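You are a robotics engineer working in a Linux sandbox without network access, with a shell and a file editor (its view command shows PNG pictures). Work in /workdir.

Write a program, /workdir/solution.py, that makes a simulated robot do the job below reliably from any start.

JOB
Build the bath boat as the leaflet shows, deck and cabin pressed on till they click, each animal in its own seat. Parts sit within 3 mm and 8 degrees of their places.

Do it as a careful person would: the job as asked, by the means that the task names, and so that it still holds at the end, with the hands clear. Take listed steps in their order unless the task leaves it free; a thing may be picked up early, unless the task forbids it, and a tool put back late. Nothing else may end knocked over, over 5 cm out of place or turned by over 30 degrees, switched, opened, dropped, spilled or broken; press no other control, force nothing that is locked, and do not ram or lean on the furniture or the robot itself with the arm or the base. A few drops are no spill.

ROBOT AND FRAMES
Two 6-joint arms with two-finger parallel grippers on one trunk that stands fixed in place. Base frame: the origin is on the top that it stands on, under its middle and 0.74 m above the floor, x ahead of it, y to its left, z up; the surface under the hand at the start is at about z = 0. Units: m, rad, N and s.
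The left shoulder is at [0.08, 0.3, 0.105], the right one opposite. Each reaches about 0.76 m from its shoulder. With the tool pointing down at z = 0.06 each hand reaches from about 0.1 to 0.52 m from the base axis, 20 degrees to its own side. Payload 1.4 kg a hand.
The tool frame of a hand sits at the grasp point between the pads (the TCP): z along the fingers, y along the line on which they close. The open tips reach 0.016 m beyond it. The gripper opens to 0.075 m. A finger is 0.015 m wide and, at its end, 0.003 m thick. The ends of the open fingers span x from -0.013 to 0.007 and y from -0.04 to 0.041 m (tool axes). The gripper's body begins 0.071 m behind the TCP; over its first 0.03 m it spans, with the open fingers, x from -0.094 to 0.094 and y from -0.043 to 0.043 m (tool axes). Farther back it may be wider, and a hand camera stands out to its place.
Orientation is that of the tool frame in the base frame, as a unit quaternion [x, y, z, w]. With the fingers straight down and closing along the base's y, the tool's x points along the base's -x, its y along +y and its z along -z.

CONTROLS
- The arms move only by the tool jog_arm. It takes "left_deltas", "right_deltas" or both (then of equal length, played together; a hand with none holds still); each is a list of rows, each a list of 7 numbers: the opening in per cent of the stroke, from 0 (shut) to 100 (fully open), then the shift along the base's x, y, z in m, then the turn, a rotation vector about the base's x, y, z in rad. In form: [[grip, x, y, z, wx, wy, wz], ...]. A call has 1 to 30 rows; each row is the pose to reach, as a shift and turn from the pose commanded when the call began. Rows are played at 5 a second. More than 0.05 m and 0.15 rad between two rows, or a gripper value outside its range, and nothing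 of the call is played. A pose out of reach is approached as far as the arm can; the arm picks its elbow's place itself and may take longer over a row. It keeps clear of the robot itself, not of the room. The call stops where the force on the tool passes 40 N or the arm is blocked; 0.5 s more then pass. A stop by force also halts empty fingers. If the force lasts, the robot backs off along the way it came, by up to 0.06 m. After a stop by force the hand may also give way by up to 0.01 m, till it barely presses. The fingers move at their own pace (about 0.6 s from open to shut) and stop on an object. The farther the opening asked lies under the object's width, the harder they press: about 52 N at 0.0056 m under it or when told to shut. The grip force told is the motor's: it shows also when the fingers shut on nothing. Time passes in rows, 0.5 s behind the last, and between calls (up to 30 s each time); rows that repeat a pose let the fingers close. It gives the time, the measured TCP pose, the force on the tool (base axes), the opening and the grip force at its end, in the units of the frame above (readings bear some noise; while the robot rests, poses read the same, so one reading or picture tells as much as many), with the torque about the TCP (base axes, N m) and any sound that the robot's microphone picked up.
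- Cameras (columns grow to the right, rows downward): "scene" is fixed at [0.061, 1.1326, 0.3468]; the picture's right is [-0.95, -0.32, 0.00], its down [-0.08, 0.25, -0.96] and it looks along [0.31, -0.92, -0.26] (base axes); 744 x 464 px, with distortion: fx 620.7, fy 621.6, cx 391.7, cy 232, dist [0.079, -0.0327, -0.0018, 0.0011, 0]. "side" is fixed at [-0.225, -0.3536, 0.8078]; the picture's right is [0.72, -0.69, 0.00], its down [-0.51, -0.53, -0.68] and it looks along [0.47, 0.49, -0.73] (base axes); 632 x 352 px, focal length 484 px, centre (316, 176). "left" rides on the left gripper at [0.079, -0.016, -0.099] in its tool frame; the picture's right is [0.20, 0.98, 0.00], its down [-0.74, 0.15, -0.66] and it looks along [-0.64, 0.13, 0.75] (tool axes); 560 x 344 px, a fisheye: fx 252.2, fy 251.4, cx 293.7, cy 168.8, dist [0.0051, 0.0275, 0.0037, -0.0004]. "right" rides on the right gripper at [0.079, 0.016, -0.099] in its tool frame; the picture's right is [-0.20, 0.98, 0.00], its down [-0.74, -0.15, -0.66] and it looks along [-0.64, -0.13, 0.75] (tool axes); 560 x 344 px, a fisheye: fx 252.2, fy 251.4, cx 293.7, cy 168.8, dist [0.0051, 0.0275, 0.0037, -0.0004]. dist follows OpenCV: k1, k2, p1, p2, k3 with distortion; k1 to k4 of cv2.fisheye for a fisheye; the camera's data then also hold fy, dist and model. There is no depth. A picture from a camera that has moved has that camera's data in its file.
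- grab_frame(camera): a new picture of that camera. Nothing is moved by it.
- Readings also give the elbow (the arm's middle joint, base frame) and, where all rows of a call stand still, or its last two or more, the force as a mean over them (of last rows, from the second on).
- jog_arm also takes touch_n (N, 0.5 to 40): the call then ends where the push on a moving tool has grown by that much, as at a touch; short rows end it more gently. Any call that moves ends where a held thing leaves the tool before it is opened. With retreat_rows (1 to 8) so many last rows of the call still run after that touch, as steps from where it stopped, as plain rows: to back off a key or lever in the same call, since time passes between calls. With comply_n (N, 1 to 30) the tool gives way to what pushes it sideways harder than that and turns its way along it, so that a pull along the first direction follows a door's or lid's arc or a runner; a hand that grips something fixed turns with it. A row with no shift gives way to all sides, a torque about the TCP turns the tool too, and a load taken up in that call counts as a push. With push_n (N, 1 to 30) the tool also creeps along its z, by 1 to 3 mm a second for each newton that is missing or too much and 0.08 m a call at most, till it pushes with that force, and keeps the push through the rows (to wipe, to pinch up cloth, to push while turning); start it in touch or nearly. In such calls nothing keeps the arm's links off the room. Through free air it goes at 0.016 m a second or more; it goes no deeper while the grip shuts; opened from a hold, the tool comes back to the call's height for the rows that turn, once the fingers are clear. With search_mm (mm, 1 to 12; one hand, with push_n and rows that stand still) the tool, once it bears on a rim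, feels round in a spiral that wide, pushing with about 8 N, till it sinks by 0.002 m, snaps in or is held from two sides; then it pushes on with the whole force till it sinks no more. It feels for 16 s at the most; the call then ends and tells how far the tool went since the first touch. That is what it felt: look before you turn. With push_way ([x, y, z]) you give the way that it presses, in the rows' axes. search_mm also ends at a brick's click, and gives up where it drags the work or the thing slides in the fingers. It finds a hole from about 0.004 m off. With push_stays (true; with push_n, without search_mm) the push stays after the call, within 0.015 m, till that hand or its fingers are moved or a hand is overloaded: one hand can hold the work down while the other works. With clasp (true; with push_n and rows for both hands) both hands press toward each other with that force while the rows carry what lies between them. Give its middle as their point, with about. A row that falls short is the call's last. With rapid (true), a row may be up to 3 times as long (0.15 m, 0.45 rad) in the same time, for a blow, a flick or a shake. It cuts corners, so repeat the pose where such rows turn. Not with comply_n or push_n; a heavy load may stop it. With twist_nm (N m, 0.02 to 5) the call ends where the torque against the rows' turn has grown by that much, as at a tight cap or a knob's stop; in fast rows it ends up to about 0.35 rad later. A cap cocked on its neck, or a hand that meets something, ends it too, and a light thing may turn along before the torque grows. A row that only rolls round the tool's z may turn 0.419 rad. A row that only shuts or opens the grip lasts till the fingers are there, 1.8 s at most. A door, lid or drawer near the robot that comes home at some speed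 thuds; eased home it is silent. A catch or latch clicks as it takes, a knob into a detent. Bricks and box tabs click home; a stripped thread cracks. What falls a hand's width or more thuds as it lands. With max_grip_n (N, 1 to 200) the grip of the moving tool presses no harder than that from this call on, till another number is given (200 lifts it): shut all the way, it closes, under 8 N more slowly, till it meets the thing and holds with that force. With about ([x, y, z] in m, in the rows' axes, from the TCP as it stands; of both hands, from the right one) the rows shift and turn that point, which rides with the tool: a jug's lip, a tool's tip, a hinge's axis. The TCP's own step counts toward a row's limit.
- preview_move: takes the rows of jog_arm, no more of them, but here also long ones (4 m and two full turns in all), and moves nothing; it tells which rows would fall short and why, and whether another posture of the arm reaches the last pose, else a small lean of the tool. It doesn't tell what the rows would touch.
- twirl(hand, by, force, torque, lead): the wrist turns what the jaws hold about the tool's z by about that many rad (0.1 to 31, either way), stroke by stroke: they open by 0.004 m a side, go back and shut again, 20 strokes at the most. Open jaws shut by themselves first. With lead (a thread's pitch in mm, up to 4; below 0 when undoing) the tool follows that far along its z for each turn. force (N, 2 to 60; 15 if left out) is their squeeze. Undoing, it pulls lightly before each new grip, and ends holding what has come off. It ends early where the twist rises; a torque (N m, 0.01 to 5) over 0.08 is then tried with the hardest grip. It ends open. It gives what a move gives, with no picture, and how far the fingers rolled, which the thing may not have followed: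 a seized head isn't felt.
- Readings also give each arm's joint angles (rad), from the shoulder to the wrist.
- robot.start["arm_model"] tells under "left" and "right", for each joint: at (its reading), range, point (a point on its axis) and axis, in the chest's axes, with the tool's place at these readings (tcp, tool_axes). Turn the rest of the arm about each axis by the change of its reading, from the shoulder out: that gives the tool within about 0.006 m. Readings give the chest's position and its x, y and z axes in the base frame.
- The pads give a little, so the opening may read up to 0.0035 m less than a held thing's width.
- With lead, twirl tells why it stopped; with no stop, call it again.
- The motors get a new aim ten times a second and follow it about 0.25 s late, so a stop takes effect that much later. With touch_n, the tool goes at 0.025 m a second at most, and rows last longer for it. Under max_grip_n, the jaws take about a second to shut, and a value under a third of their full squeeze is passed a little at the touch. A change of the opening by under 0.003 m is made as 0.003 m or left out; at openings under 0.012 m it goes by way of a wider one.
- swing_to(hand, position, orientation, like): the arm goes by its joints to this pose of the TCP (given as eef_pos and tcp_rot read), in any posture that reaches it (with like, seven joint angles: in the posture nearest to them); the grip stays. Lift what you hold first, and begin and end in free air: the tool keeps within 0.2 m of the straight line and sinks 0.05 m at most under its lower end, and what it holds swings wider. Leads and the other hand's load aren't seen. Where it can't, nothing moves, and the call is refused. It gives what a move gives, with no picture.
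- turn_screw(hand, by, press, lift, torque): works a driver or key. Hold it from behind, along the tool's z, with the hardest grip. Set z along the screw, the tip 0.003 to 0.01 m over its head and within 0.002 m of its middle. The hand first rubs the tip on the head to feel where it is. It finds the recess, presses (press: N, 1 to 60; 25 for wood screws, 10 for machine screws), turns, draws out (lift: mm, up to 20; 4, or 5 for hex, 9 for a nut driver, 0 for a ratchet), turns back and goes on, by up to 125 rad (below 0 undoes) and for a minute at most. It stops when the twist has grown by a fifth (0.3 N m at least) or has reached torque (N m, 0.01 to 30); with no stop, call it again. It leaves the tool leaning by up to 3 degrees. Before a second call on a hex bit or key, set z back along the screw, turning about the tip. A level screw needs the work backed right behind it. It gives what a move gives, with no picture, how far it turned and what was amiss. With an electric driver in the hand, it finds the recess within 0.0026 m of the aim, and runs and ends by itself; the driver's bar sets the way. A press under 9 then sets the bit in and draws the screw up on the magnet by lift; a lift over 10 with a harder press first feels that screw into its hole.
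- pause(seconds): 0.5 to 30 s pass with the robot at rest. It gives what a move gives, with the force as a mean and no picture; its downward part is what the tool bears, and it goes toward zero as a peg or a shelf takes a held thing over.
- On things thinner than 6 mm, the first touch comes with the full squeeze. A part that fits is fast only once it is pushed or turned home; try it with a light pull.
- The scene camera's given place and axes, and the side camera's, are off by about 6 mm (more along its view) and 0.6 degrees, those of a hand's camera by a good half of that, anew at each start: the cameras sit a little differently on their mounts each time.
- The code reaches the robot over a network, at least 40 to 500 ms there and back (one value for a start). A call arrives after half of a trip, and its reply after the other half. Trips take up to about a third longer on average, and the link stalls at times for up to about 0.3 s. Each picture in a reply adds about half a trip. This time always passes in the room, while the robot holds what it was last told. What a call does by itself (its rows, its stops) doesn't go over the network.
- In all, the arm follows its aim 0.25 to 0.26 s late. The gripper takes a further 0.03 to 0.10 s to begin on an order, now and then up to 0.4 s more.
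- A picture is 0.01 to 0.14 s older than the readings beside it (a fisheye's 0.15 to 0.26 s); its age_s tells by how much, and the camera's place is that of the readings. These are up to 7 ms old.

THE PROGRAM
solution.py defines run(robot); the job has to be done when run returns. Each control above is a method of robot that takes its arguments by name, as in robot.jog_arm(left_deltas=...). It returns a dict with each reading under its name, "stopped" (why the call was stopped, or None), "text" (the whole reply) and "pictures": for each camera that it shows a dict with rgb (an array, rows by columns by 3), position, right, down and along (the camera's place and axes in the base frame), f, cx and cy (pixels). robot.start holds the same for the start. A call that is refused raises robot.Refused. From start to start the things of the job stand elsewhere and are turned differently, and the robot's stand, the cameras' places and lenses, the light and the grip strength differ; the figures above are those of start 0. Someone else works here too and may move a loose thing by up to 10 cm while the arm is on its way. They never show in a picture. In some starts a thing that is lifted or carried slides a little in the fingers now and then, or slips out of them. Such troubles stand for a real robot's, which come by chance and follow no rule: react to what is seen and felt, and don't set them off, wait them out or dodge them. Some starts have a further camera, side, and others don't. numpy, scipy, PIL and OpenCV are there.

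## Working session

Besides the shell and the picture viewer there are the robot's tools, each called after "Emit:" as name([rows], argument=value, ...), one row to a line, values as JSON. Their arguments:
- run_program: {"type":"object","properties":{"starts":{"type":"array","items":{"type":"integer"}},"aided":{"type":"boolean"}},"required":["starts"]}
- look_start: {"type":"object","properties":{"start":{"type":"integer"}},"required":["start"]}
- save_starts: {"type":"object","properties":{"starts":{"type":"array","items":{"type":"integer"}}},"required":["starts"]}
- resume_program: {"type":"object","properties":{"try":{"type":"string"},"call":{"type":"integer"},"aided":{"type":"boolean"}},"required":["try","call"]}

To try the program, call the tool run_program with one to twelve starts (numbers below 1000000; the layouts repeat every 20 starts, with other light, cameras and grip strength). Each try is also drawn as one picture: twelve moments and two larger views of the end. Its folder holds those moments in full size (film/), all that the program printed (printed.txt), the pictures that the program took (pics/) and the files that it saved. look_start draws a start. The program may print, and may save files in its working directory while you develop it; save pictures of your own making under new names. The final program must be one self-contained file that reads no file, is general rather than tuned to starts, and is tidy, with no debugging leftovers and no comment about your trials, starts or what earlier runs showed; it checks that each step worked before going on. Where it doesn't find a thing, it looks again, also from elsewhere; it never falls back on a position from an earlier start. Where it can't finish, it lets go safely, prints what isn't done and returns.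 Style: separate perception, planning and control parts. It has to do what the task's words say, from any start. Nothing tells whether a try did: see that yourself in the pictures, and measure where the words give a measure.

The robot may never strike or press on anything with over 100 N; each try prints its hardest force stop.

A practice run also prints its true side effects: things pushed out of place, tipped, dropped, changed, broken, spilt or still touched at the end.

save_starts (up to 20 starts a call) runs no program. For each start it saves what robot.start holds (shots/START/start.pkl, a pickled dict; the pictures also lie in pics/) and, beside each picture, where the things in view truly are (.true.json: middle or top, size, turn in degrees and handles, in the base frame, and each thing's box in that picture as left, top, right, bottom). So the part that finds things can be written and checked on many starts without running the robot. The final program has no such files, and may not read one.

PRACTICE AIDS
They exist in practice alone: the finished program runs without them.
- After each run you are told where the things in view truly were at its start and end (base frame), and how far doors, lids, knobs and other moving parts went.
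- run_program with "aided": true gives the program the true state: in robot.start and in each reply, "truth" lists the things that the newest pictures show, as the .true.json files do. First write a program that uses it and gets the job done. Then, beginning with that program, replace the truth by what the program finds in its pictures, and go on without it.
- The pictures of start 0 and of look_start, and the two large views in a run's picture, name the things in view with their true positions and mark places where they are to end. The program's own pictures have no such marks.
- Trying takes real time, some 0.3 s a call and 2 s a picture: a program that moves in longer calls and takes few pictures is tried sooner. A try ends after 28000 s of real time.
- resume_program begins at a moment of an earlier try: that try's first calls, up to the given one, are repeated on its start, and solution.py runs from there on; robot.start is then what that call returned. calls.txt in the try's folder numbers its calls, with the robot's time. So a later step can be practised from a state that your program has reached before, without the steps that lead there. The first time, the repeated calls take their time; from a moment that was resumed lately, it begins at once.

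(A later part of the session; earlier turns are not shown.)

```bash
cd /workdir; ls -la . src dev; wc -l src/*.py
```

```text
.:
total 44
drwxr-xr-x  8 agent agent 4096 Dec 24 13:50 .
drwxr-xr-x 22 root  root  4096 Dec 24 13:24 ..
drwxr-xr-x  3 agent agent 4096 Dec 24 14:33 dev
drwxr-xr-x  2 agent agent 4096 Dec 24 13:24 pics
drwxr-xr-x 12 agent agent 4096 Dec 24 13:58 runs
drwxr-xr-x 22 agent agent 4096 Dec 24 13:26 shots
-rw-r--r--  1 agent agent 5315 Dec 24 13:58 solution.py
drwxr-xr-x  2 agent agent 4096 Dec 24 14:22 src
drwxr-xr-x  3 agent agent 4096 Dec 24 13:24 start0

dev:
total 286568
drwxr-xr-x 3 agent agent      4096 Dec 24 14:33 .
drwxr-xr-x 8 agent agent      4096 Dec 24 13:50 ..
-rw-r--r-- 1 agent agent    229114 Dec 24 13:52 armdata.pkl
-rw-r--r-- 1 agent agent       785 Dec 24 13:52 armfit.py
-rw-r--r-- 1 agent agent      3119 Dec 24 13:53 armfit2.py
-rw-r--r-- 1 agent agent      4103 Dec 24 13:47 ba.py
-rw-r--r-- 1 agent agent      3323 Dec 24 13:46 ba_init.py
-rw-r--r-- 1 agent agent      3242 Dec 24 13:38 collect.py
-rw-r--r-- 1 agent agent      1332 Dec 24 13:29 common.py
-rw-r--r-- 1 agent agent      1130 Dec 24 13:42 crops.py
-rw-r--r-- 1 agent agent     65139 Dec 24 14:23 det0.pkl
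-rw-r--r-- 1 agent agent     56584 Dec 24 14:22 det10.pkl
-rw-r--r-- 1 agent agent       263 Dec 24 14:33 ed.py
-rw-r--r-- 1 agent agent      7361 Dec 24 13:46 finger.pkl
-rw-r--r-- 1 agent agent      2699 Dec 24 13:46 fitfinger.py
-rw-r--r-- 1 agent agent       621 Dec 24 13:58 fr.py
-rw-r--r-- 1 agent agent      4115 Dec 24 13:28 kin0.py
-rw-r--r-- 1 agent agent      1322 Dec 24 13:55 lay.py
-rw-r--r-- 1 agent agent       343 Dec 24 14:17 load.py
-rw-r--r-- 1 agent agent  11667084 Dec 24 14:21 paint.pkl
-rw-r--r-- 1 agent agent       994 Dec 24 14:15 pal0.py
-rw-r--r-- 1 agent agent     10131 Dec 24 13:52 par.pkl
-rw-r--r-- 1 agent agent      8511 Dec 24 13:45 shapes.py
-rw-r--r-- 1 agent agent       711 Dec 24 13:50 t1.py
-rw-r--r-- 1 agent agent      1192 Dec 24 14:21 t10.py
-rw-r--r-- 1 agent agent      1225 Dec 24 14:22 t11.py
-rw-r--r-- 1 agent agent      5232 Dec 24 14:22 t11b.out
-rw-r--r-- 1 agent agent       632 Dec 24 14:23 t12.py
-rw-r--r-- 1 agent agent       703 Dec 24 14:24 t13.py
-rw-r--r-- 1 agent agent       169 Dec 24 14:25 t14.py
-rw-r--r-- 1 agent agent      1029 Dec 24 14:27 t15.py
-rw-r--r-- 1 agent agent      3360 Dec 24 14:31 t15b.out
-rw-r--r-- 1 agent agent      1327 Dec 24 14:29 t16.py
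-rw-r--r-- 1 agent agent      1229 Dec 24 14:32 t17.py
-rw-r--r-- 1 agent agent      1263 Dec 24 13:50 t2.py
-rw-r--r-- 1 agent agent       650 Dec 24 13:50 t3.py
-rw-r--r-- 1 agent agent       253 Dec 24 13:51 t4.py
-rw-r--r-- 1 agent agent      1213 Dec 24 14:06 t5.py
-rw-r--r-- 1 agent agent       888 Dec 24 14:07 t6.py
-rw-r--r-- 1 agent agent       721 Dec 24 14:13 t7.py
-rw-r--r-- 1 agent agent      4339 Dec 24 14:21 t8.out
-rw-r--r-- 1 agent agent      1933 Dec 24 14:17 t8.py
-rw-r--r-- 1 agent agent       231 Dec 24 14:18 t9.py
-rw-r--r-- 1 agent agent      2536 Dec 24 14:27 tools.py
drwxr-xr-x 2 agent agent      4096 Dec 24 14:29 v
-rw-r--r-- 1 agent agent 140567535 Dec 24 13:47 views.pkl
-rw-r--r-- 1 agent agent 140646223 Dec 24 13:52 views2.pkl

src:
total 112
drwxr-xr-x 2 agent agent  4096 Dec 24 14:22 .
drwxr-xr-x 8 agent agent  4096 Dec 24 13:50 ..
-rw-r--r-- 1 agent agent   250 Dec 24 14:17 00_header.py
-rw-r--r-- 1 agent agent  3642 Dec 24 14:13 10_maths.py
-rw-r--r-- 1 agent agent 12658 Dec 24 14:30 20_mesh.py
-rw-r--r-- 1 agent agent  5338 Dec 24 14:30 22_shapes.py
-rw-r--r-- 1 agent agent  5155 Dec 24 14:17 24_robot.py
-rw-r--r-- 1 agent agent  1657 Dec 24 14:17 26_job.py
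-rw-r--r-- 1 agent agent  1936 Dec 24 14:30 28_palette.py
-rw-r--r-- 1 agent agent 10696 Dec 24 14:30 30_view.py
-rw-r--r-- 1 agent agent  7203 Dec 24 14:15 32_belief.py
-rw-r--r-- 1 agent agent  9497 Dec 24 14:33 34_fit.py
-rw-r--r-- 1 agent agent  7072 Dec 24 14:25 35_detect.py
-rw-r--r-- 1 agent agent 15631 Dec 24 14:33 36_world.py
   12 src/00_header.py
  116 src/10_maths.py
  261 src/20_mesh.py
  115 src/22_shapes.py
  104 src/24_robot.py
   39 src/26_job.py
   28 src/28_palette.py
  199 src/30_view.py
  159 src/32_belief.py
  178 src/34_fit.py
  145 src/35_detect.py
  334 src/36_world.py
 1690 total
```

```bash
cd /workdir/src; cat 00_header.py 10_maths.py 20_mesh.py
```

```text
import dataclasses
import functools
import itertools
import math

import cv2
import numpy as np
from scipy import ndimage
from scipy.linalg import block_diag
from scipy.spatial import ConvexHull, cKDTree
from scipy.spatial.transform import Rotation

# ======================================================================================
# Poses
# ======================================================================================

MM = 0.001
DEG = math.pi / 180
UP = np.array([0.0, 0.0, 1.0])
DOWN = np.diag([-1.0, 1.0, -1.0])


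def rot_about(axis, angle):
    i, j = (axis + 1) % 3, (axis + 2) % 3
    result = np.zeros(np.shape(angle) + (3, 3))
    result[..., axis, axis] = 1
    result[..., i, i] = result[..., j, j] = np.cos(angle)
    result[..., j, i] = np.sin(angle)
    result[..., i, j] = -result[..., j, i]
    return result


rot_x, rot_y, rot_z = (functools.partial(rot_about, axis) for axis in range(3))


def rot_exp(vector):
    return Rotation.from_rotvec(np.array(vector, float)).as_matrix()


def rot_log(matrix):
    return Rotation.from_matrix(matrix).as_rotvec()


def pose(rotation=None, position=(0, 0, 0)):
    """One frame, or a stack of them."""
    rotation = np.eye(3) if rotation is None else rotation
    stack = np.broadcast_shapes(np.shape(rotation)[:-2], np.shape(position)[:-1])
    result = np.zeros(stack + (4, 4))
    result[..., :3, :3], result[..., :3, 3], result[..., 3, 3] = rotation, position, 1
    return result


def shift(x=0.0, y=0.0, z=0.0):
    return pose(None, (x, y, z))


def invert(frame):
    back = frame[..., :3, :3].swapaxes(-1, -2)
    return pose(back, -(back @ frame[..., :3, 3:])[..., 0])


def carry(frame, points):
    """Points given in `frame`, expressed in the frame's parent."""
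    origin = frame[:3, 3] if frame.ndim == 2 else frame[..., None, :3, 3]
    return np.asarray(points) @ frame[..., :3, :3].swapaxes(-1, -2) + origin


def nudge(frame, step):
    """Shift and turn a frame about its own origin, along its parent's axes."""
    return pose(rot_exp(step[..., 3:]) @ frame[..., :3, :3], frame[..., :3, 3] + step[..., :3])


def difference(to, start):
    """The step for which nudge(start, step) is `to`."""
    turn = rot_log(to[..., :3, :3] @ start[..., :3, :3].swapaxes(-1, -2))
    return np.concatenate([to[..., :3, 3] - start[..., :3, 3], turn], -1)


def lever(axes, arm):
    """How a step along `axes` at one point moves a frame that lies `arm` away from it."""
    result = np.zeros((6, 6))
    result[:3, :3] = result[3:, 3:] = axes
    result[:3, 3:] = np.cross(axes.T, arm).T
    return result


def spread(millimetres, degrees):
    """Covariance of a pose from its standard deviations."""
    return np.diag(np.r_[np.broadcast_to(millimetres, 3) * MM,
                         np.broadcast_to(degrees, 3) * DEG] ** 2)


def norm(vectors):
    return np.sqrt(np.einsum("...i,...i->...", vectors, vectors))


def unit(vectors):
    vectors = np.asarray(vectors, float)
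    return vectors / (norm(vectors)[..., None] + 1e-15)


def wrap(angle):
    return (angle + np.pi) % (2 * np.pi) - np.pi


def heading(frame):
    return np.arctan2(frame[..., 1, 0], frame[..., 0, 0])


def turn_onto(a, b):
    """The smallest rotation that takes direction a to direction b."""
    axis = np.cross(a, b)
    if norm(axis) < 1e-9:
        axis = np.cross(a, np.eye(3)[np.argmin(np.abs(a))])
    return rot_exp(unit(axis) * math.acos(np.clip(unit(a) @ unit(b), -1, 1)))


def sphere_points(count):
    z = (2 * np.arange(count) + 1) / count - 1
    angle = np.arange(count) * np.pi * (3 - math.sqrt(5))
    return np.c_[np.sqrt(1 - z * z) * np.cos(angle), np.sqrt(1 - z * z) * np.sin(angle), z]


def root(covariance):
    """A matrix that turns unit noise (in rows) into noise of this covariance."""
    values, vectors = np.linalg.eigh(covariance)
    return (vectors * np.sqrt(np.maximum(values, 0))).T

# ======================================================================================
# Models: meshes
# ======================================================================================

(TABLE, RED, WHITE, YELLOW, LEMON, OCHRE, BROWN, ORANGE, GREEN, BLUE, PURPLE, BLACK, STEEL,
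 GLASS, PRINT, MIRROR) = range(16)
VIEWPOINTS = sphere_points(110)
INNER_POINTS, OUTER_POINTS = 96, 32
FIELD_MARGIN = 12


def loft(rings, paint, tube=False):
    """A solid skinned over a stack of outlines (mm); a tube joins its last to its first."""
    rings = np.array(rings, float)
    if tube:
        rings = np.concatenate([rings, rings[:1]])
    else:
        ends = rings[[0, -1]].mean(1, keepdims=True) * np.ones_like(rings[:2])
        rings = np.concatenate([ends[:1], rings, ends[1:]])
    index = np.arange(rings[..., 0].size).reshape(rings.shape[:2])
    a, b = index[:-1], np.roll(index[:-1], -1, 1)
    c, d = np.roll(index[1:], -1, 1), index[1:]
    faces = np.stack([np.stack([a, b, c], -1), np.stack([a, c, d], -1)], 2).reshape(-1, 3)
    return rings.reshape(-1, 3), faces, np.repeat(np.broadcast_to(paint, a.shape).ravel(), 2)


def at_height(outline, z):
    return np.c_[outline, np.full(len(outline), z)]


def rectangle(x0, x1, y0, y1):
    return np.array([(x0, y0), (x1, y0), (x1, y1), (x0, y1)], float)


def centred(length, width, x=0.0):
    return rectangle(x - length / 2, x + length / 2, -width / 2, width / 2)


def mirrored(half):
    """The whole of an outline of which the port half is given from stern to bow."""
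    half = np.array(half, float)
    return np.concatenate([half * [1, -1], half[::-1]])


def inset(outline, distance):
    inward = unit(np.roll(outline, -1, 0) - outline) @ [[0, 1], [-1, 0]]
    before = np.roll(inward, 1, 0)
    return outline + distance * (inward + before) / (1 + np.sum(inward * before, 1))[:, None]


def prism(outline, z0, z1, paint):
    """An upright solid on any simple anticlockwise outline."""
    outline = np.array(outline, float)
    count = len(outline)
    left, cap = list(range(count)), []
    while len(left) > 2:
        for k in range(len(left)):
            ear = [left[k - 2], left[k - 1], left[k]]
            inward = (np.roll(outline[ear], -1, 0) - outline[ear]) @ [[0, 1], [-1, 0]]
            depth = np.sum((outline[left, None] - outline[ear]) * inward, 2)
            if depth[k, 0] > 1e-6 and np.sum(depth.min(1) > -1e-6) == 3:
                cap.append(ear)
                left.remove(ear[1])
                break
    a, b, cap = np.arange(count), np.roll(np.arange(count), -1), np.array(cap)
    faces = np.concatenate([cap[:, ::-1], cap + count, np.c_[a, b, b + count],
                            np.c_[a, b + count, a + count]])
    corners = np.concatenate([at_height(outline, z0), at_height(outline, z1)])
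    return corners, faces, np.full(len(faces), paint)


def hollow(outer, inner, z0, z1, paint):
    return loft([at_height(outer, z0), at_height(outer, z1), at_height(inner, z1),
                 at_height(inner, z0)], paint, tube=True)


def lathe(profile, paint, at=(0, 0, 0), sides=20, tube=False):
    """A solid of revolution from (radius, height) pairs."""
    angles = np.arange(sides) * 2 * np.pi / sides
    circle = np.c_[np.cos(angles), np.sin(angles)]
    return loft([at_height(circle * r, z) + at for r, z in profile], paint, tube)


def torus(radius, thickness, paint, sides=24, rounds=12):
    angles = np.arange(rounds) * 2 * np.pi / rounds
    profile = np.c_[radius + thickness * np.cos(angles), thickness * np.sin(angles)]
    return lathe(profile, paint, sides=sides, tube=True)


def ball(centre, radii, paint, sides=16):
    angles = np.linspace(0, np.pi, sides // 2 + 1)[1:-1]
    corners, faces, paints = lathe(np.c_[np.sin(angles), -np.cos(angles)], paint, sides=sides)
    corners[:sides, 2], corners[-sides:, 2] = -1, 1
    return corners * radii + centre, faces, paints


def placed(solid, rotation, position=(0, 0, 0)):
    return solid[0] @ rotation.T + position, solid[1], solid[2]


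def upended(solid, position=(0, 0, 0)):
    """A solid drawn in the x-y plane, stood up into the x-z plane."""
    return placed(solid, rot_x(np.pi / 2), position)


def rod(start, end, radii, paint, sides=8):
    way = np.subtract(end, start).astype(float)
    solid = lathe([(radii[0], 0), (radii[1], norm(way))], paint, sides=sides)
    return placed(solid, turn_onto(UP, way), start)


class Mesh:
    """A painted triangle mesh. Its `vague` solids fill space but promise no edges."""

    def __init__(self, solids, vague=(), spacing=2.0):
        self.solids, self.vague = list(solids), list(vague)
        corners, faces, paints, definite = [], [], [], []
        for index, (points, triangles, paint) in enumerate([*solids, *vague]):
            _, first, same = np.unique(points.round(4) + 0.0, axis=0, return_index=True,
                                       return_inverse=True)
            triangles = first[same.ravel()][triangles]
            real = np.all(triangles != np.roll(triangles, 1, 1), 1)
            triangles = triangles[real]
            if np.linalg.det(points[triangles] - points.mean(0)).sum() < 0:
                triangles = triangles[:, ::-1]
            faces.append(triangles + sum(map(len, corners)))
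            corners.append(points * MM)
            paints.append(paint[real])
            definite += [index < len(solids)] * len(triangles)
        self.corners, self.faces = np.concatenate(corners), np.concatenate(faces)
        self.paints = np.concatenate(paints)
        a, b, c = self.corners[self.faces].transpose(1, 0, 2)
        across = np.cross(b - a, c - a)
        self.normals, self.areas = unit(across), norm(across) / 2
        self.levels = np.sum(self.normals * a, 1)
        self.low, self.high = self.corners.min(0), self.corners.max(0)
        self.middle = (self.low + self.high) / 2
        self.radius = norm(self.corners - self.middle).max()
        self._sample_edges(spacing * MM, np.array(definite))

    def _sample_edges(self, spacing, definite):
        ends = np.sort(np.stack([self.faces, np.roll(self.faces, -1, 1)], -1).reshape(-1, 2), 1)
        order = np.lexsort(ends.T)
        ends, sides = ends[order][::2], (order // 3).reshape(-1, 2)
        bend = np.sum(self.normals[sides[:, 0]] * self.normals[sides[:, 1]], 1)
        border = self.paints[sides[:, 0]] != self.paints[sides[:, 1]]
        way = self.corners[ends[:, 1]] - self.corners[ends[:, 0]]
        wanted = ((bend < 0.9998) | border) & definite[sides[:, 0]]
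        counts = np.where(wanted, np.ceil(norm(way) / spacing), 0).astype(int)
        edge = np.repeat(np.arange(len(ends)), counts)
        share = (np.arange(len(edge)) - (np.cumsum(counts) - counts)[edge] + 0.5) / counts[edge]
        self.edge_points = self.corners[ends[edge, 0]] + way[edge] * share[:, None]
        self.edge_ways = way[edge] / counts[edge, None]
        self.edge_faces = sides[edge]
        self.edge_sharp = ((bend < 0.6) | border)[edge]

    def outline_samples(self, eye):
        """Indices of the edge points that are a crease or an outline as seen from `eye`."""
        front = (self.normals @ eye > self.levels)[self.edge_faces]
        return np.flatnonzero((front[:, 0] != front[:, 1]) | (front[:, 0] & self.edge_sharp))

    def cast(self, eye, rays):
        """Distance and paint of the first face that each unit ray from `eye` meets."""
        depth, paint = np.full(len(rays), np.inf), np.full(len(rays), TABLE)
        offset = self.middle - eye
        reach = offset @ offset - self.radius ** 2
        near = np.flatnonzero(rays @ offset > math.sqrt(reach) if reach > 0 else depth > 0)
        if len(near) == 0:
            return depth, paint
        front = np.flatnonzero(self.normals @ eye > self.levels + 1e-9)
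        corners = self.corners[self.faces[front]] - eye
        walls = unit(np.cross(np.roll(corners, -1, 1), corners)).astype(np.float32)
        walls = np.ascontiguousarray(walls.transpose(1, 2, 0))
        for begin in range(0, len(near) if len(front) else 0, 512):
            chunk = near[begin:begin + 512]
            some = rays[chunk].astype(np.float32)
            inside = np.minimum(np.minimum(some @ walls[0], some @ walls[1]), some @ walls[2])
            ray, face = np.divmod(np.flatnonzero(inside > -1e-7), len(front))
            ray, face = chunk[ray], front[face]
            far = ((self.levels[face] - self.normals[face] @ eye)
                   / np.minimum(np.sum(self.normals[face] * rays[ray], 1), -1e-9))
            order = np.argsort(-far)
            depth[ray[order]], paint[ray[order]] = far[order], self.paints[face[order]]
        return depth, paint

    def _looks(self):
        looks, gap = [], 2.5 * MM + 0.04 * self.radius
        for direction in VIEWPOINTS:
            axes = turn_onto(UP, direction)
            flat = (self.corners - self.middle) @ axes[:, :2]
            low, size = flat.min(0) - 2 * gap, np.ptp(flat, axis=0) + 4 * gap
            grid = low + size * (np.arange(1100)[:, None] * [0.754878, 0.569840] % 1)
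            eye, rays = self.middle + direction, unit(grid @ axes[:, :2].T - direction)
            depth, paint = self.cast(eye, rays)
            hits = np.flatnonzero(np.isfinite(depth))
            apart, nearest = cKDTree(grid[hits]).query(grid)
            beside = np.flatnonzero((apart > gap) & (apart < 2 * gap))
            chosen = np.r_[np.resize(hits, INNER_POINTS), np.resize(beside, OUTER_POINTS)]
            source = hits[nearest[chosen]]
            looks.append((eye + rays[chosen] * depth[source, None], paint[source],
                          size.prod() * len(hits) / len(rays)))
        return [np.array(column) for column in zip(*looks)]

    def looks_from(self, eyes):
        """For each eye: points on the mesh and then beside it, their paints, and its seen area."""
        nearest = np.argmax((eyes - self.middle) @ VIEWPOINTS.T, -1)
        return [column[nearest] for column in self._looks]

    def main_paints(self):
        shares = np.bincount(self._looks[1].ravel()) / self._looks[1].size
        return [paint for paint in np.flatnonzero(shares > 0.15) if paint != MIRROR]

    def centre(self):
        """The centre of mass, were the mesh a thin shell."""
        return self.areas @ self.corners[self.faces].mean(1) / self.areas.sum()

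    def rests(self):
        """Poses in which the mesh can lie on level ground; the first is upright."""
        planes = ConvexHull(self.corners - self.centre).equations
        downs, heights = planes[:, :3], -planes[:, 3]
        lowest = np.where(downs @ downs.T > 0.95, heights, np.inf).min(1)
        rests = [np.eye(4)]
        for k in np.argsort(heights):
            tipping = np.max((self.corners - self.centre) @ unit(downs[k] + 0.1 * VIEWPOINTS).T, 0)
            steady = heights[k] < min(lowest[k], tipping.min()) + 0.3 * MM
            if steady and all(rest[2, :3] @ downs[k] > -0.87 for rest in rests):
                rests.append(pose(turn_onto(downs[k], -UP), UP * (heights[k] + downs[k] @ self.centre)))
        return np.array(rests)

    def skin(self, spacing):
        """Points that cover the whole surface, no farther apart than `spacing`."""
        points = [self.corners]
        for a, b, c in self.corners[self.faces]:
            u = np.linspace(0, 1, int(max(norm(b - a), norm(c - a)) / spacing) + 2)[:, None, None]
            v = np.linspace(0, 1, int(norm(c - b) / spacing) + 2)[:, None]
            points.append((a + u * (b - a + v * (c - b))).reshape(-1, 3))
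        return np.concatenate(points)

    def _field(self):
        cell = max(0.7 * MM, self.radius / 100)
        low = self.low - FIELD_MARGIN * cell
        size = np.ceil((self.high - self.low) / cell).astype(int) + 2 * FIELD_MARGIN + 1
        solid = np.zeros(size, bool)
        solid[tuple(np.round((self.skin(0.8 * cell) - low) / cell).astype(int).T)] = True
        empty = ~ndimage.binary_fill_holes(solid)
        return low, cell, ndimage.distance_transform_edt(empty).astype(np.float32)

    def distance(self, points):
        """How far points lie from the solid at least; zero inside it."""
        low, cell, field = self._field
        at = (points - low) / cell
        within = np.clip(at, 0, np.array(field.shape) - 1)
        index, beyond = (within + 0.5).astype(np.intp), norm(at - within)
        near = field[index[..., 0], index[..., 1], index[..., 2]]
        return cell * np.sqrt(near ** 2 + beyond * (beyond + 2 * FIELD_MARGIN))
```

```bash
cd /workdir/src; cat 22_shapes.py 24_robot.py 26_job.py
```

```text
# ======================================================================================
# Models: the toy's parts, in mm; x points to the bow and z = 0 is a part's underside
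# ======================================================================================

SEATS = {"lion": (64.1, 0), "giraffe": (22.1, 21.5), "fox": (22.1, -21.5)}
BOTH = (1, -1)


def hull_mesh():
    rim = mirrored([(-79, 45.5), (25, 45.5), (48, 44.2), (68, 41.6), (88, 36.6), (107, 28.5),
                    (122, 18.5), (132.1, 7.2)])
    keel = rim * [0.94, 0.84]
    keel[[0, -1], 0] = -71.7
    floor = inset(keel + (rim - keel) * 0.1, 2.5)
    cheek = [(-132.5, 19.4), (-78, 19.4), (-78, 40), (-101.6, 40), (-104, 35.9), (-104, 26.7),
             (-111.1, 26.7), (-111.1, 35.9), (-113.5, 40), (-132.5, 40)]
    return Mesh([loft([at_height(keel, 0), at_height(rim, 40), at_height(inset(rim, 2.5), 40),
                       at_height(floor, 4.1)], RED),
                 hollow(centred(50, 24.5, 9.1), centred(45, 19.5, 9.1), 4.1, 10, RED)]
                + [upended(prism(cheek, s * 37.5, s * 44.5, RED)) for s in BOTH])


def deck_mesh():
    side = [(25, 45.9), (48, 44.6), (68, 42), (88, 37.1), (107, 29.1), (122, 19.4), (132.9, 7.1)]
    seat = [(15.3, 9.3), (15.3, 16), (12.6, 16), (12.6, 9.3)]
    return Mesh([prism(mirrored([(-78.9, 34.1), (-133, 34.1), (-133, 45.8)] + side), 5, 9.3, WHITE),
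                 prism(centred(51.6, 39.4, -38.2), 9.3, 19.2, WHITE),
                 lathe([(4.8, 9.3), (4.8, 25.3)], WHITE, (107, 0, 0), 16)]
                + [lathe([(2.9, 9.3), (2.9, 23.2)], WHITE, (-107.1, s * 40, 0), 12) for s in BOTH]
                + [lathe(seat, WHITE, (x, y, 0), 24, True) for x, y in SEATS.values()],
                vague=[prism(inset(mirrored([(-78.9, 45.8)] + side), 5), 0, 5, WHITE)])


def ballast_mesh():
    outline = centred(43.2, 17)
    return Mesh([loft([at_height(outline, 0), at_height(outline, 15.8)], np.array([[MIRROR, MIRROR, STEEL]]).T)])


def wheel_mesh():
    half = [(2.9, 44.6), (2.9, 36.8), (5.9, 36.8), (5.9, 21), (22.8, 21), (22.8, 18)]
    ends = [lathe([(r, s * y) for r, y in half], YELLOW, sides=28) for s in BOTH]
    paddles = lathe([(20, -18), (20, 18)], YELLOW)
    return Mesh([upended(end, (0, 0, 22.5)) for end in ends], [upended(paddles, (0, 0, 22.5))])


def hood_mesh():
    return Mesh([prism(centred(51.8, 91.9), 0, 15.6, GREEN)])


def cabin_mesh():
    holes = [((x, s * 23, 19.6), (x, s * 24.2, 19.6)) for x in (-17, 0, 17) for s in BOTH]
    holes += [((s * 29, y, 19.6), (s * 30.2, y, 19.6)) for y in (-10, 10) for s in BOTH]
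    return Mesh([hollow(centred(59.8, 47.8), centred(53.6, 41.6), 0, 33.4, BLUE)]
                + [rod(*ends, (5.9, 5.9), GLASS, 12) for ends in holes])


def roof_mesh():
    return Mesh([prism(centred(67.8, 53.6), 6.6, 10.8, WHITE)]
                + [lathe([(r, 10.8), (r, 23.2)], WHITE, (x, 0, 0), 16)
                   for x, r in ((-22.1, 4.8), (0, 2.8), (22.1, 4.8))],
                vague=[prism(centred(53, 41), 0, 6.6, WHITE)])


def funnel_mesh():
    profile = [(8.75, 0), (8.75, 25.9), (9.25, 25.9), (9.25, 34), (5.2, 34), (5.2, 0)]
    return Mesh([lathe(profile, np.array([[RED] + [BLACK] * 4 + [RED]]).T, sides=24, tube=True)])


def mast_mesh():
    return Mesh([lathe([(8.8, 0), (8.8, 13.5), (3.4, 18.4), (3.4, 66)], YELLOW),
                 ball((0, 0, 67.9), 4.5, YELLOW, 12),
                 upended(prism([(0, 46.9), (0, 64.9), (-24.8, 55.8)], -0.7, 0.7, PURPLE))])


def lifebuoy_mesh():
    stripes = np.where(np.arange(24) // 3 % 2, WHITE, ORANGE)
    return Mesh([placed(torus(10.8, 5, stripes), np.eye(3), (0, 0, 5))])


def animal(paint, neck, head, eye):
    return [lathe([(11.8, 0), (11.8, 19.5)] + neck, paint, sides=24),
            ball((0, 0, head), 12.05, paint)] + [ball(np.multiply(eye, (1, s, 1)), 1.4, BLACK, 6)
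                                                 for s in BOTH]


def lion_mesh():
    return Mesh(animal(OCHRE, [(7.75, 26.5)], 35.7, (10.5, 4.9, 39.6))
                + [ball((10, 0, 32.7), (3.5, 5, 3.8), WHITE, 10), ball((13.2, 0, 34.8), 1.7, BLACK, 6),
                   placed(torus(12.5, 5, BROWN, 16, 8), rot_y(np.pi / 2), (-2, 0, 35.7))])


def fox_mesh():
    return Mesh(animal(ORANGE, [(7.75, 26.5)], 35.7, (10.5, 4.9, 39.6))
                + [rod((8, 0, 33.3), (17.9, 0, 32.9), (6.9, 1.2), WHITE, 10),
                   ball((18.4, 0, 32.9), 1.6, BLACK, 6), ball((10, 0, 13.2), (2.2, 5.5, 4), WHITE, 10)]
                + [rod((0, s * 6.9, 44.8), (0, s * 8.9, 54.6), (3, 0.3), ORANGE) for s in BOTH])


def giraffe_mesh():
    solids = animal(LEMON, [(7.35, 27), (5.5, 50.6)], 57.6, (10.5, 4.9, 61.5))
    solids.append(ball((10, 0, 53.6), (7.2, 6.9, 5.5), WHITE, 10))
    for s in BOTH:
        solids += [ball((-0.9, s * 13.1, 63.7), (1.5, 3.5, 2), LEMON, 8),
                   rod((0, s * 3.5, 62), (0, s * 4.4, 72), (1.3, 1.8), BROWN, 6)]
    return Mesh(solids)


def leaflet_mesh():
    """The leaflet faces -x; it leans back on a stand."""
    board = [(-96.5, 0), (-93, 0), (59.5, 263), (56, 265)]
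    return Mesh([upended(prism(board, -210, 210, PRINT))], spacing=6,
                vague=[upended(prism([(-90, 0), (96.5, 0), (96.5, 3), (-90, 3)], -210, 210, WHITE)),
                       upended(prism([(-90, 0), (50, 0), (0, 155)], -150, 150, WHITE))])


# ======================================================================================
# Models: the robot
# ======================================================================================

SIDES = {"left": 1, "right": -1}
UPPER_ARM, FOREARM, ELBOW_RISE, WRIST_DROP = 0.264, 0.245, 0.06, 0.074
WRIST_TO_TOOL = np.array([0.044, 0, 0.1663])
JOINT_LOW = np.array([-2.583, -1.535, 0.035, -1.535, 0.035, -2.059])
JOINT_HIGH = np.array([3.019, 2.059, 3.054, 1.535, 3.106, 2.059])
STROKE = 0.075
FINGER_TIP = 0.0157

FINGER_SECTIONS = [  # z, front and back x, inner and outer y at the front, inner y at the back
    (-56.7, 4.8, -80, 3.8, 25.3, 3.8), (-50.2, 4.8, -65.7, 3.2, 25.1, 3.8),
    (-11.2, 6.7, -29.2, 0.7, 7.1, 0.6), (15.7, 6.1, -5.5, -0.1, 2.7, -0.2)]


def finger_mesh(sign):
    return Mesh([loft([[(back, sign * heel, z), (front, sign * inner, z), (front, sign * outer, z),
                        (back, sign * (heel + outer) / 2, z)]
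                       for z, front, back, inner, outer, heel in FINGER_SECTIONS], BLACK)])


FINGERS = [finger_mesh(sign) for sign in BOTH]
PALM = Mesh([], [prism(rectangle(-94, 4, -64, 64), -84, -54, BLACK),
                 rod((-44, 0, -84), (-44, 0, -195), (31, 31), BLACK)])
LINKS = [
    Mesh([], [prism(centred(76, 204), -110, -100, BLACK), rod((0, 0, -105), (0, 0, -35), (42, 36), BLACK)]),
    Mesh([], [prism(centred(90, 76, 10), -40, 35, BLACK)]),
    Mesh([], [prism(centred(62, 62), 0, 200, WHITE), prism(centred(74, 74), 200, 298, BLACK)]),
    Mesh([], [prism(rectangle(50, 220, -28, 28), 32, 88, WHITE), prism(centred(90, 74, 15), -30, 92, BLACK)]),
    Mesh([], [prism(centred(66, 70), -35, 33, BLACK), rod((25, 0, -74), (98, 0, -74), (35, 35), BLACK)]),
]
POST = Mesh([], [rod((0, 0, 0), (0, 0, 45), (52, 52), WHITE), rod((0, 0, 45), (0, 0, 100), (42, 30), BLACK),
                 rod((0, 0, 80), (-175, 0, 560), (22, 22), BLACK)])


@functools.lru_cache(8)
def gripper_mesh(width):
    return Mesh([placed(mesh.solids[0], np.eye(3), (0, sign * width / 2 / MM, 0))
                 for mesh, sign in zip(FINGERS, BOTH)])


def foot_of(sign):
    return shift(0.06, 0.3 * sign, 0.105)


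def link_frames(sign, q):
    """The frames of an ideal arm's foot, five links and tool, stacked on the third-last axis."""
    q = np.moveaxis(np.asarray(q), -1, 0)
    steps = [pose(rot_z(-sign * q[0])), pose(rot_y(q[1]), (0.02, 0, 0)),
             pose(rot_y(q[2] - np.pi / 2), (0, 0, UPPER_ARM)),
             pose(rot_y(q[3] - np.pi / 2), (FOREARM, 0, ELBOW_RISE)),
             pose(rot_x(sign * (q[4] - np.pi / 2)), (0, 0, -WRIST_DROP)),
             pose(rot_z(sign * q[5])) @ pose(DOWN) @ pose(None, WRIST_TO_TOOL)]
    foot = np.broadcast_to(foot_of(sign), steps[0].shape)
    return np.stack(list(itertools.accumulate(steps, np.matmul, initial=foot)), -3)


def ideal_tool(sign, q):
    return link_frames(sign, q)[..., 6, :, :]


def ideal_joints(sign, tool):
    """The joints that take an ideal arm's tool to a pose; NaN where it is too far."""
    wrist = tool[..., :3, 3] - tool[..., :3, :3] @ WRIST_TO_TOOL - foot_of(sign)[:3, 3]
    bearing = np.arctan2(wrist[..., 1], wrist[..., 0])
    turn = rot_z(-bearing) @ tool[..., :3, :3] @ DOWN
    pitch = np.arctan2(turn[..., 0, 2], turn[..., 2, 2])
    out = norm(wrist[..., :2]) - 0.02 + WRIST_DROP * np.sin(pitch)
    up = wrist[..., 2] + WRIST_DROP * np.cos(pitch)
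    lower_arm = math.hypot(FOREARM, ELBOW_RISE)
    cosine = (out ** 2 + up ** 2 - UPPER_ARM ** 2 - lower_arm ** 2) / (2 * UPPER_ARM * lower_arm)
    bend = np.arccos(np.where(np.abs(cosine) < 1, cosine, np.nan))
    shoulder = np.arctan2(out, up) - np.arctan2(lower_arm * np.sin(bend),
                                                UPPER_ARM + lower_arm * cosine)
    elbow = bend + math.atan2(ELBOW_RISE, FOREARM)
    return np.stack([-sign * bearing, shoulder, elbow, wrap(pitch + np.pi - shoulder - elbow),
                     np.pi / 2 - sign * np.arcsin(np.clip(turn[..., 1, 2], -1, 1)),
                     sign * np.arctan2(turn[..., 1, 0], turn[..., 1, 1])], -1)


def joint_twists(sign, frames):
    """How each joint moves and turns the tool: a 6 x 6 matrix with a column for each."""
    axes = np.array([-sign * frames[1, :3, 2], frames[2, :3, 1], frames[3, :3, 1],
                     frames[4, :3, 1], sign * frames[5, :3, 0], -sign * frames[6, :3, 2]])
    pivots = frames[[1, 2, 3, 4, 5, 5], :3, 3]
    return np.c_[np.cross(axes, frames[6, :3, 3] - pivots), axes].T


def gravity_torques(sign, q):
    """The torque (N m) that the arm's own weight puts on each joint."""
    frames = link_frames(sign, q)
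    twists, tool = joint_twists(sign, frames), frames[6, :3, 3]
    shoulder, elbow, forearm_end, wrist = frames[2:6, :3, 3]
    loads = [((shoulder + elbow) / 2, 1.4), ((elbow + forearm_end) / 2, 1.0),
             ((forearm_end + wrist) / 2, 0.45), (wrist, 0.4), (carry(frames[6], (-0.03, 0, -0.1)), 0.8)]
    torques = np.zeros(6)
    for last, (centre, mass) in enumerate(loads, 2):
        weight = -9.81 * mass * UP
        torques[:last] += (np.r_[weight, np.cross(centre - tool, weight)] @ twists)[:last]
    return torques


# ======================================================================================
# Models: the job
# ======================================================================================

ROUND = 0


@dataclasses.dataclass(eq=False)
class Design:
    """A part as the leaflet shows it. Lengths are in mm."""

    name: str
    mesh: Mesh
    base: str = None  # the part that takes it
    seat: tuple = (0, 0, 0)  # where it sits on that part
    entry: float = 0  # how far over its seat it meets that part, if it is out of line
    turns: int = 1  # in how many ways it can be turned in its seat
    clicks: bool = False


FUNNEL = funnel_mesh()
STEPS = [
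    Design("hull", hull_mesh()),
    Design("ballast", ballast_mesh(), "hull", (9.1, 0, 4.1), 6, 2),
    Design("wheel", wheel_mesh(), "hull", (-107.6, 0, 7.1), 13, 2),
    Design("deck", deck_mesh(), "hull", (0, 0, 35), 5, clicks=True),
    Design("hood", hood_mesh(), "deck", (-107.1, 0, 9.3), 14, 2),
    Design("cabin", cabin_mesh(), "deck", (-38.2, 0, 9.3), 10, 2, clicks=True),
    Design("roof", roof_mesh(), "cabin", (0, 0, 26.8), 6.6, 2),
    Design("aft funnel", FUNNEL, "roof", (-22.1, 0, 10.8), 12.4, ROUND),
    Design("fore funnel", FUNNEL, "roof", (22.1, 0, 10.8), 12.4, ROUND),
    Design("mast", mast_mesh(), "roof", (0, 0, 10.8), 12.4),
    Design("lifebuoy", lifebuoy_mesh(), "deck", (107, 0, 9.3), 16, ROUND),
    Design("lion", lion_mesh(), "deck", (*SEATS["lion"], 9.3), 6.7),
    Design("giraffe", giraffe_mesh(), "deck", (*SEATS["giraffe"], 9.3), 6.7),
    Design("fox", fox_mesh(), "deck", (*SEATS["fox"], 9.3), 6.7),
]
LEAFLET = Design("leaflet", leaflet_mesh())
```

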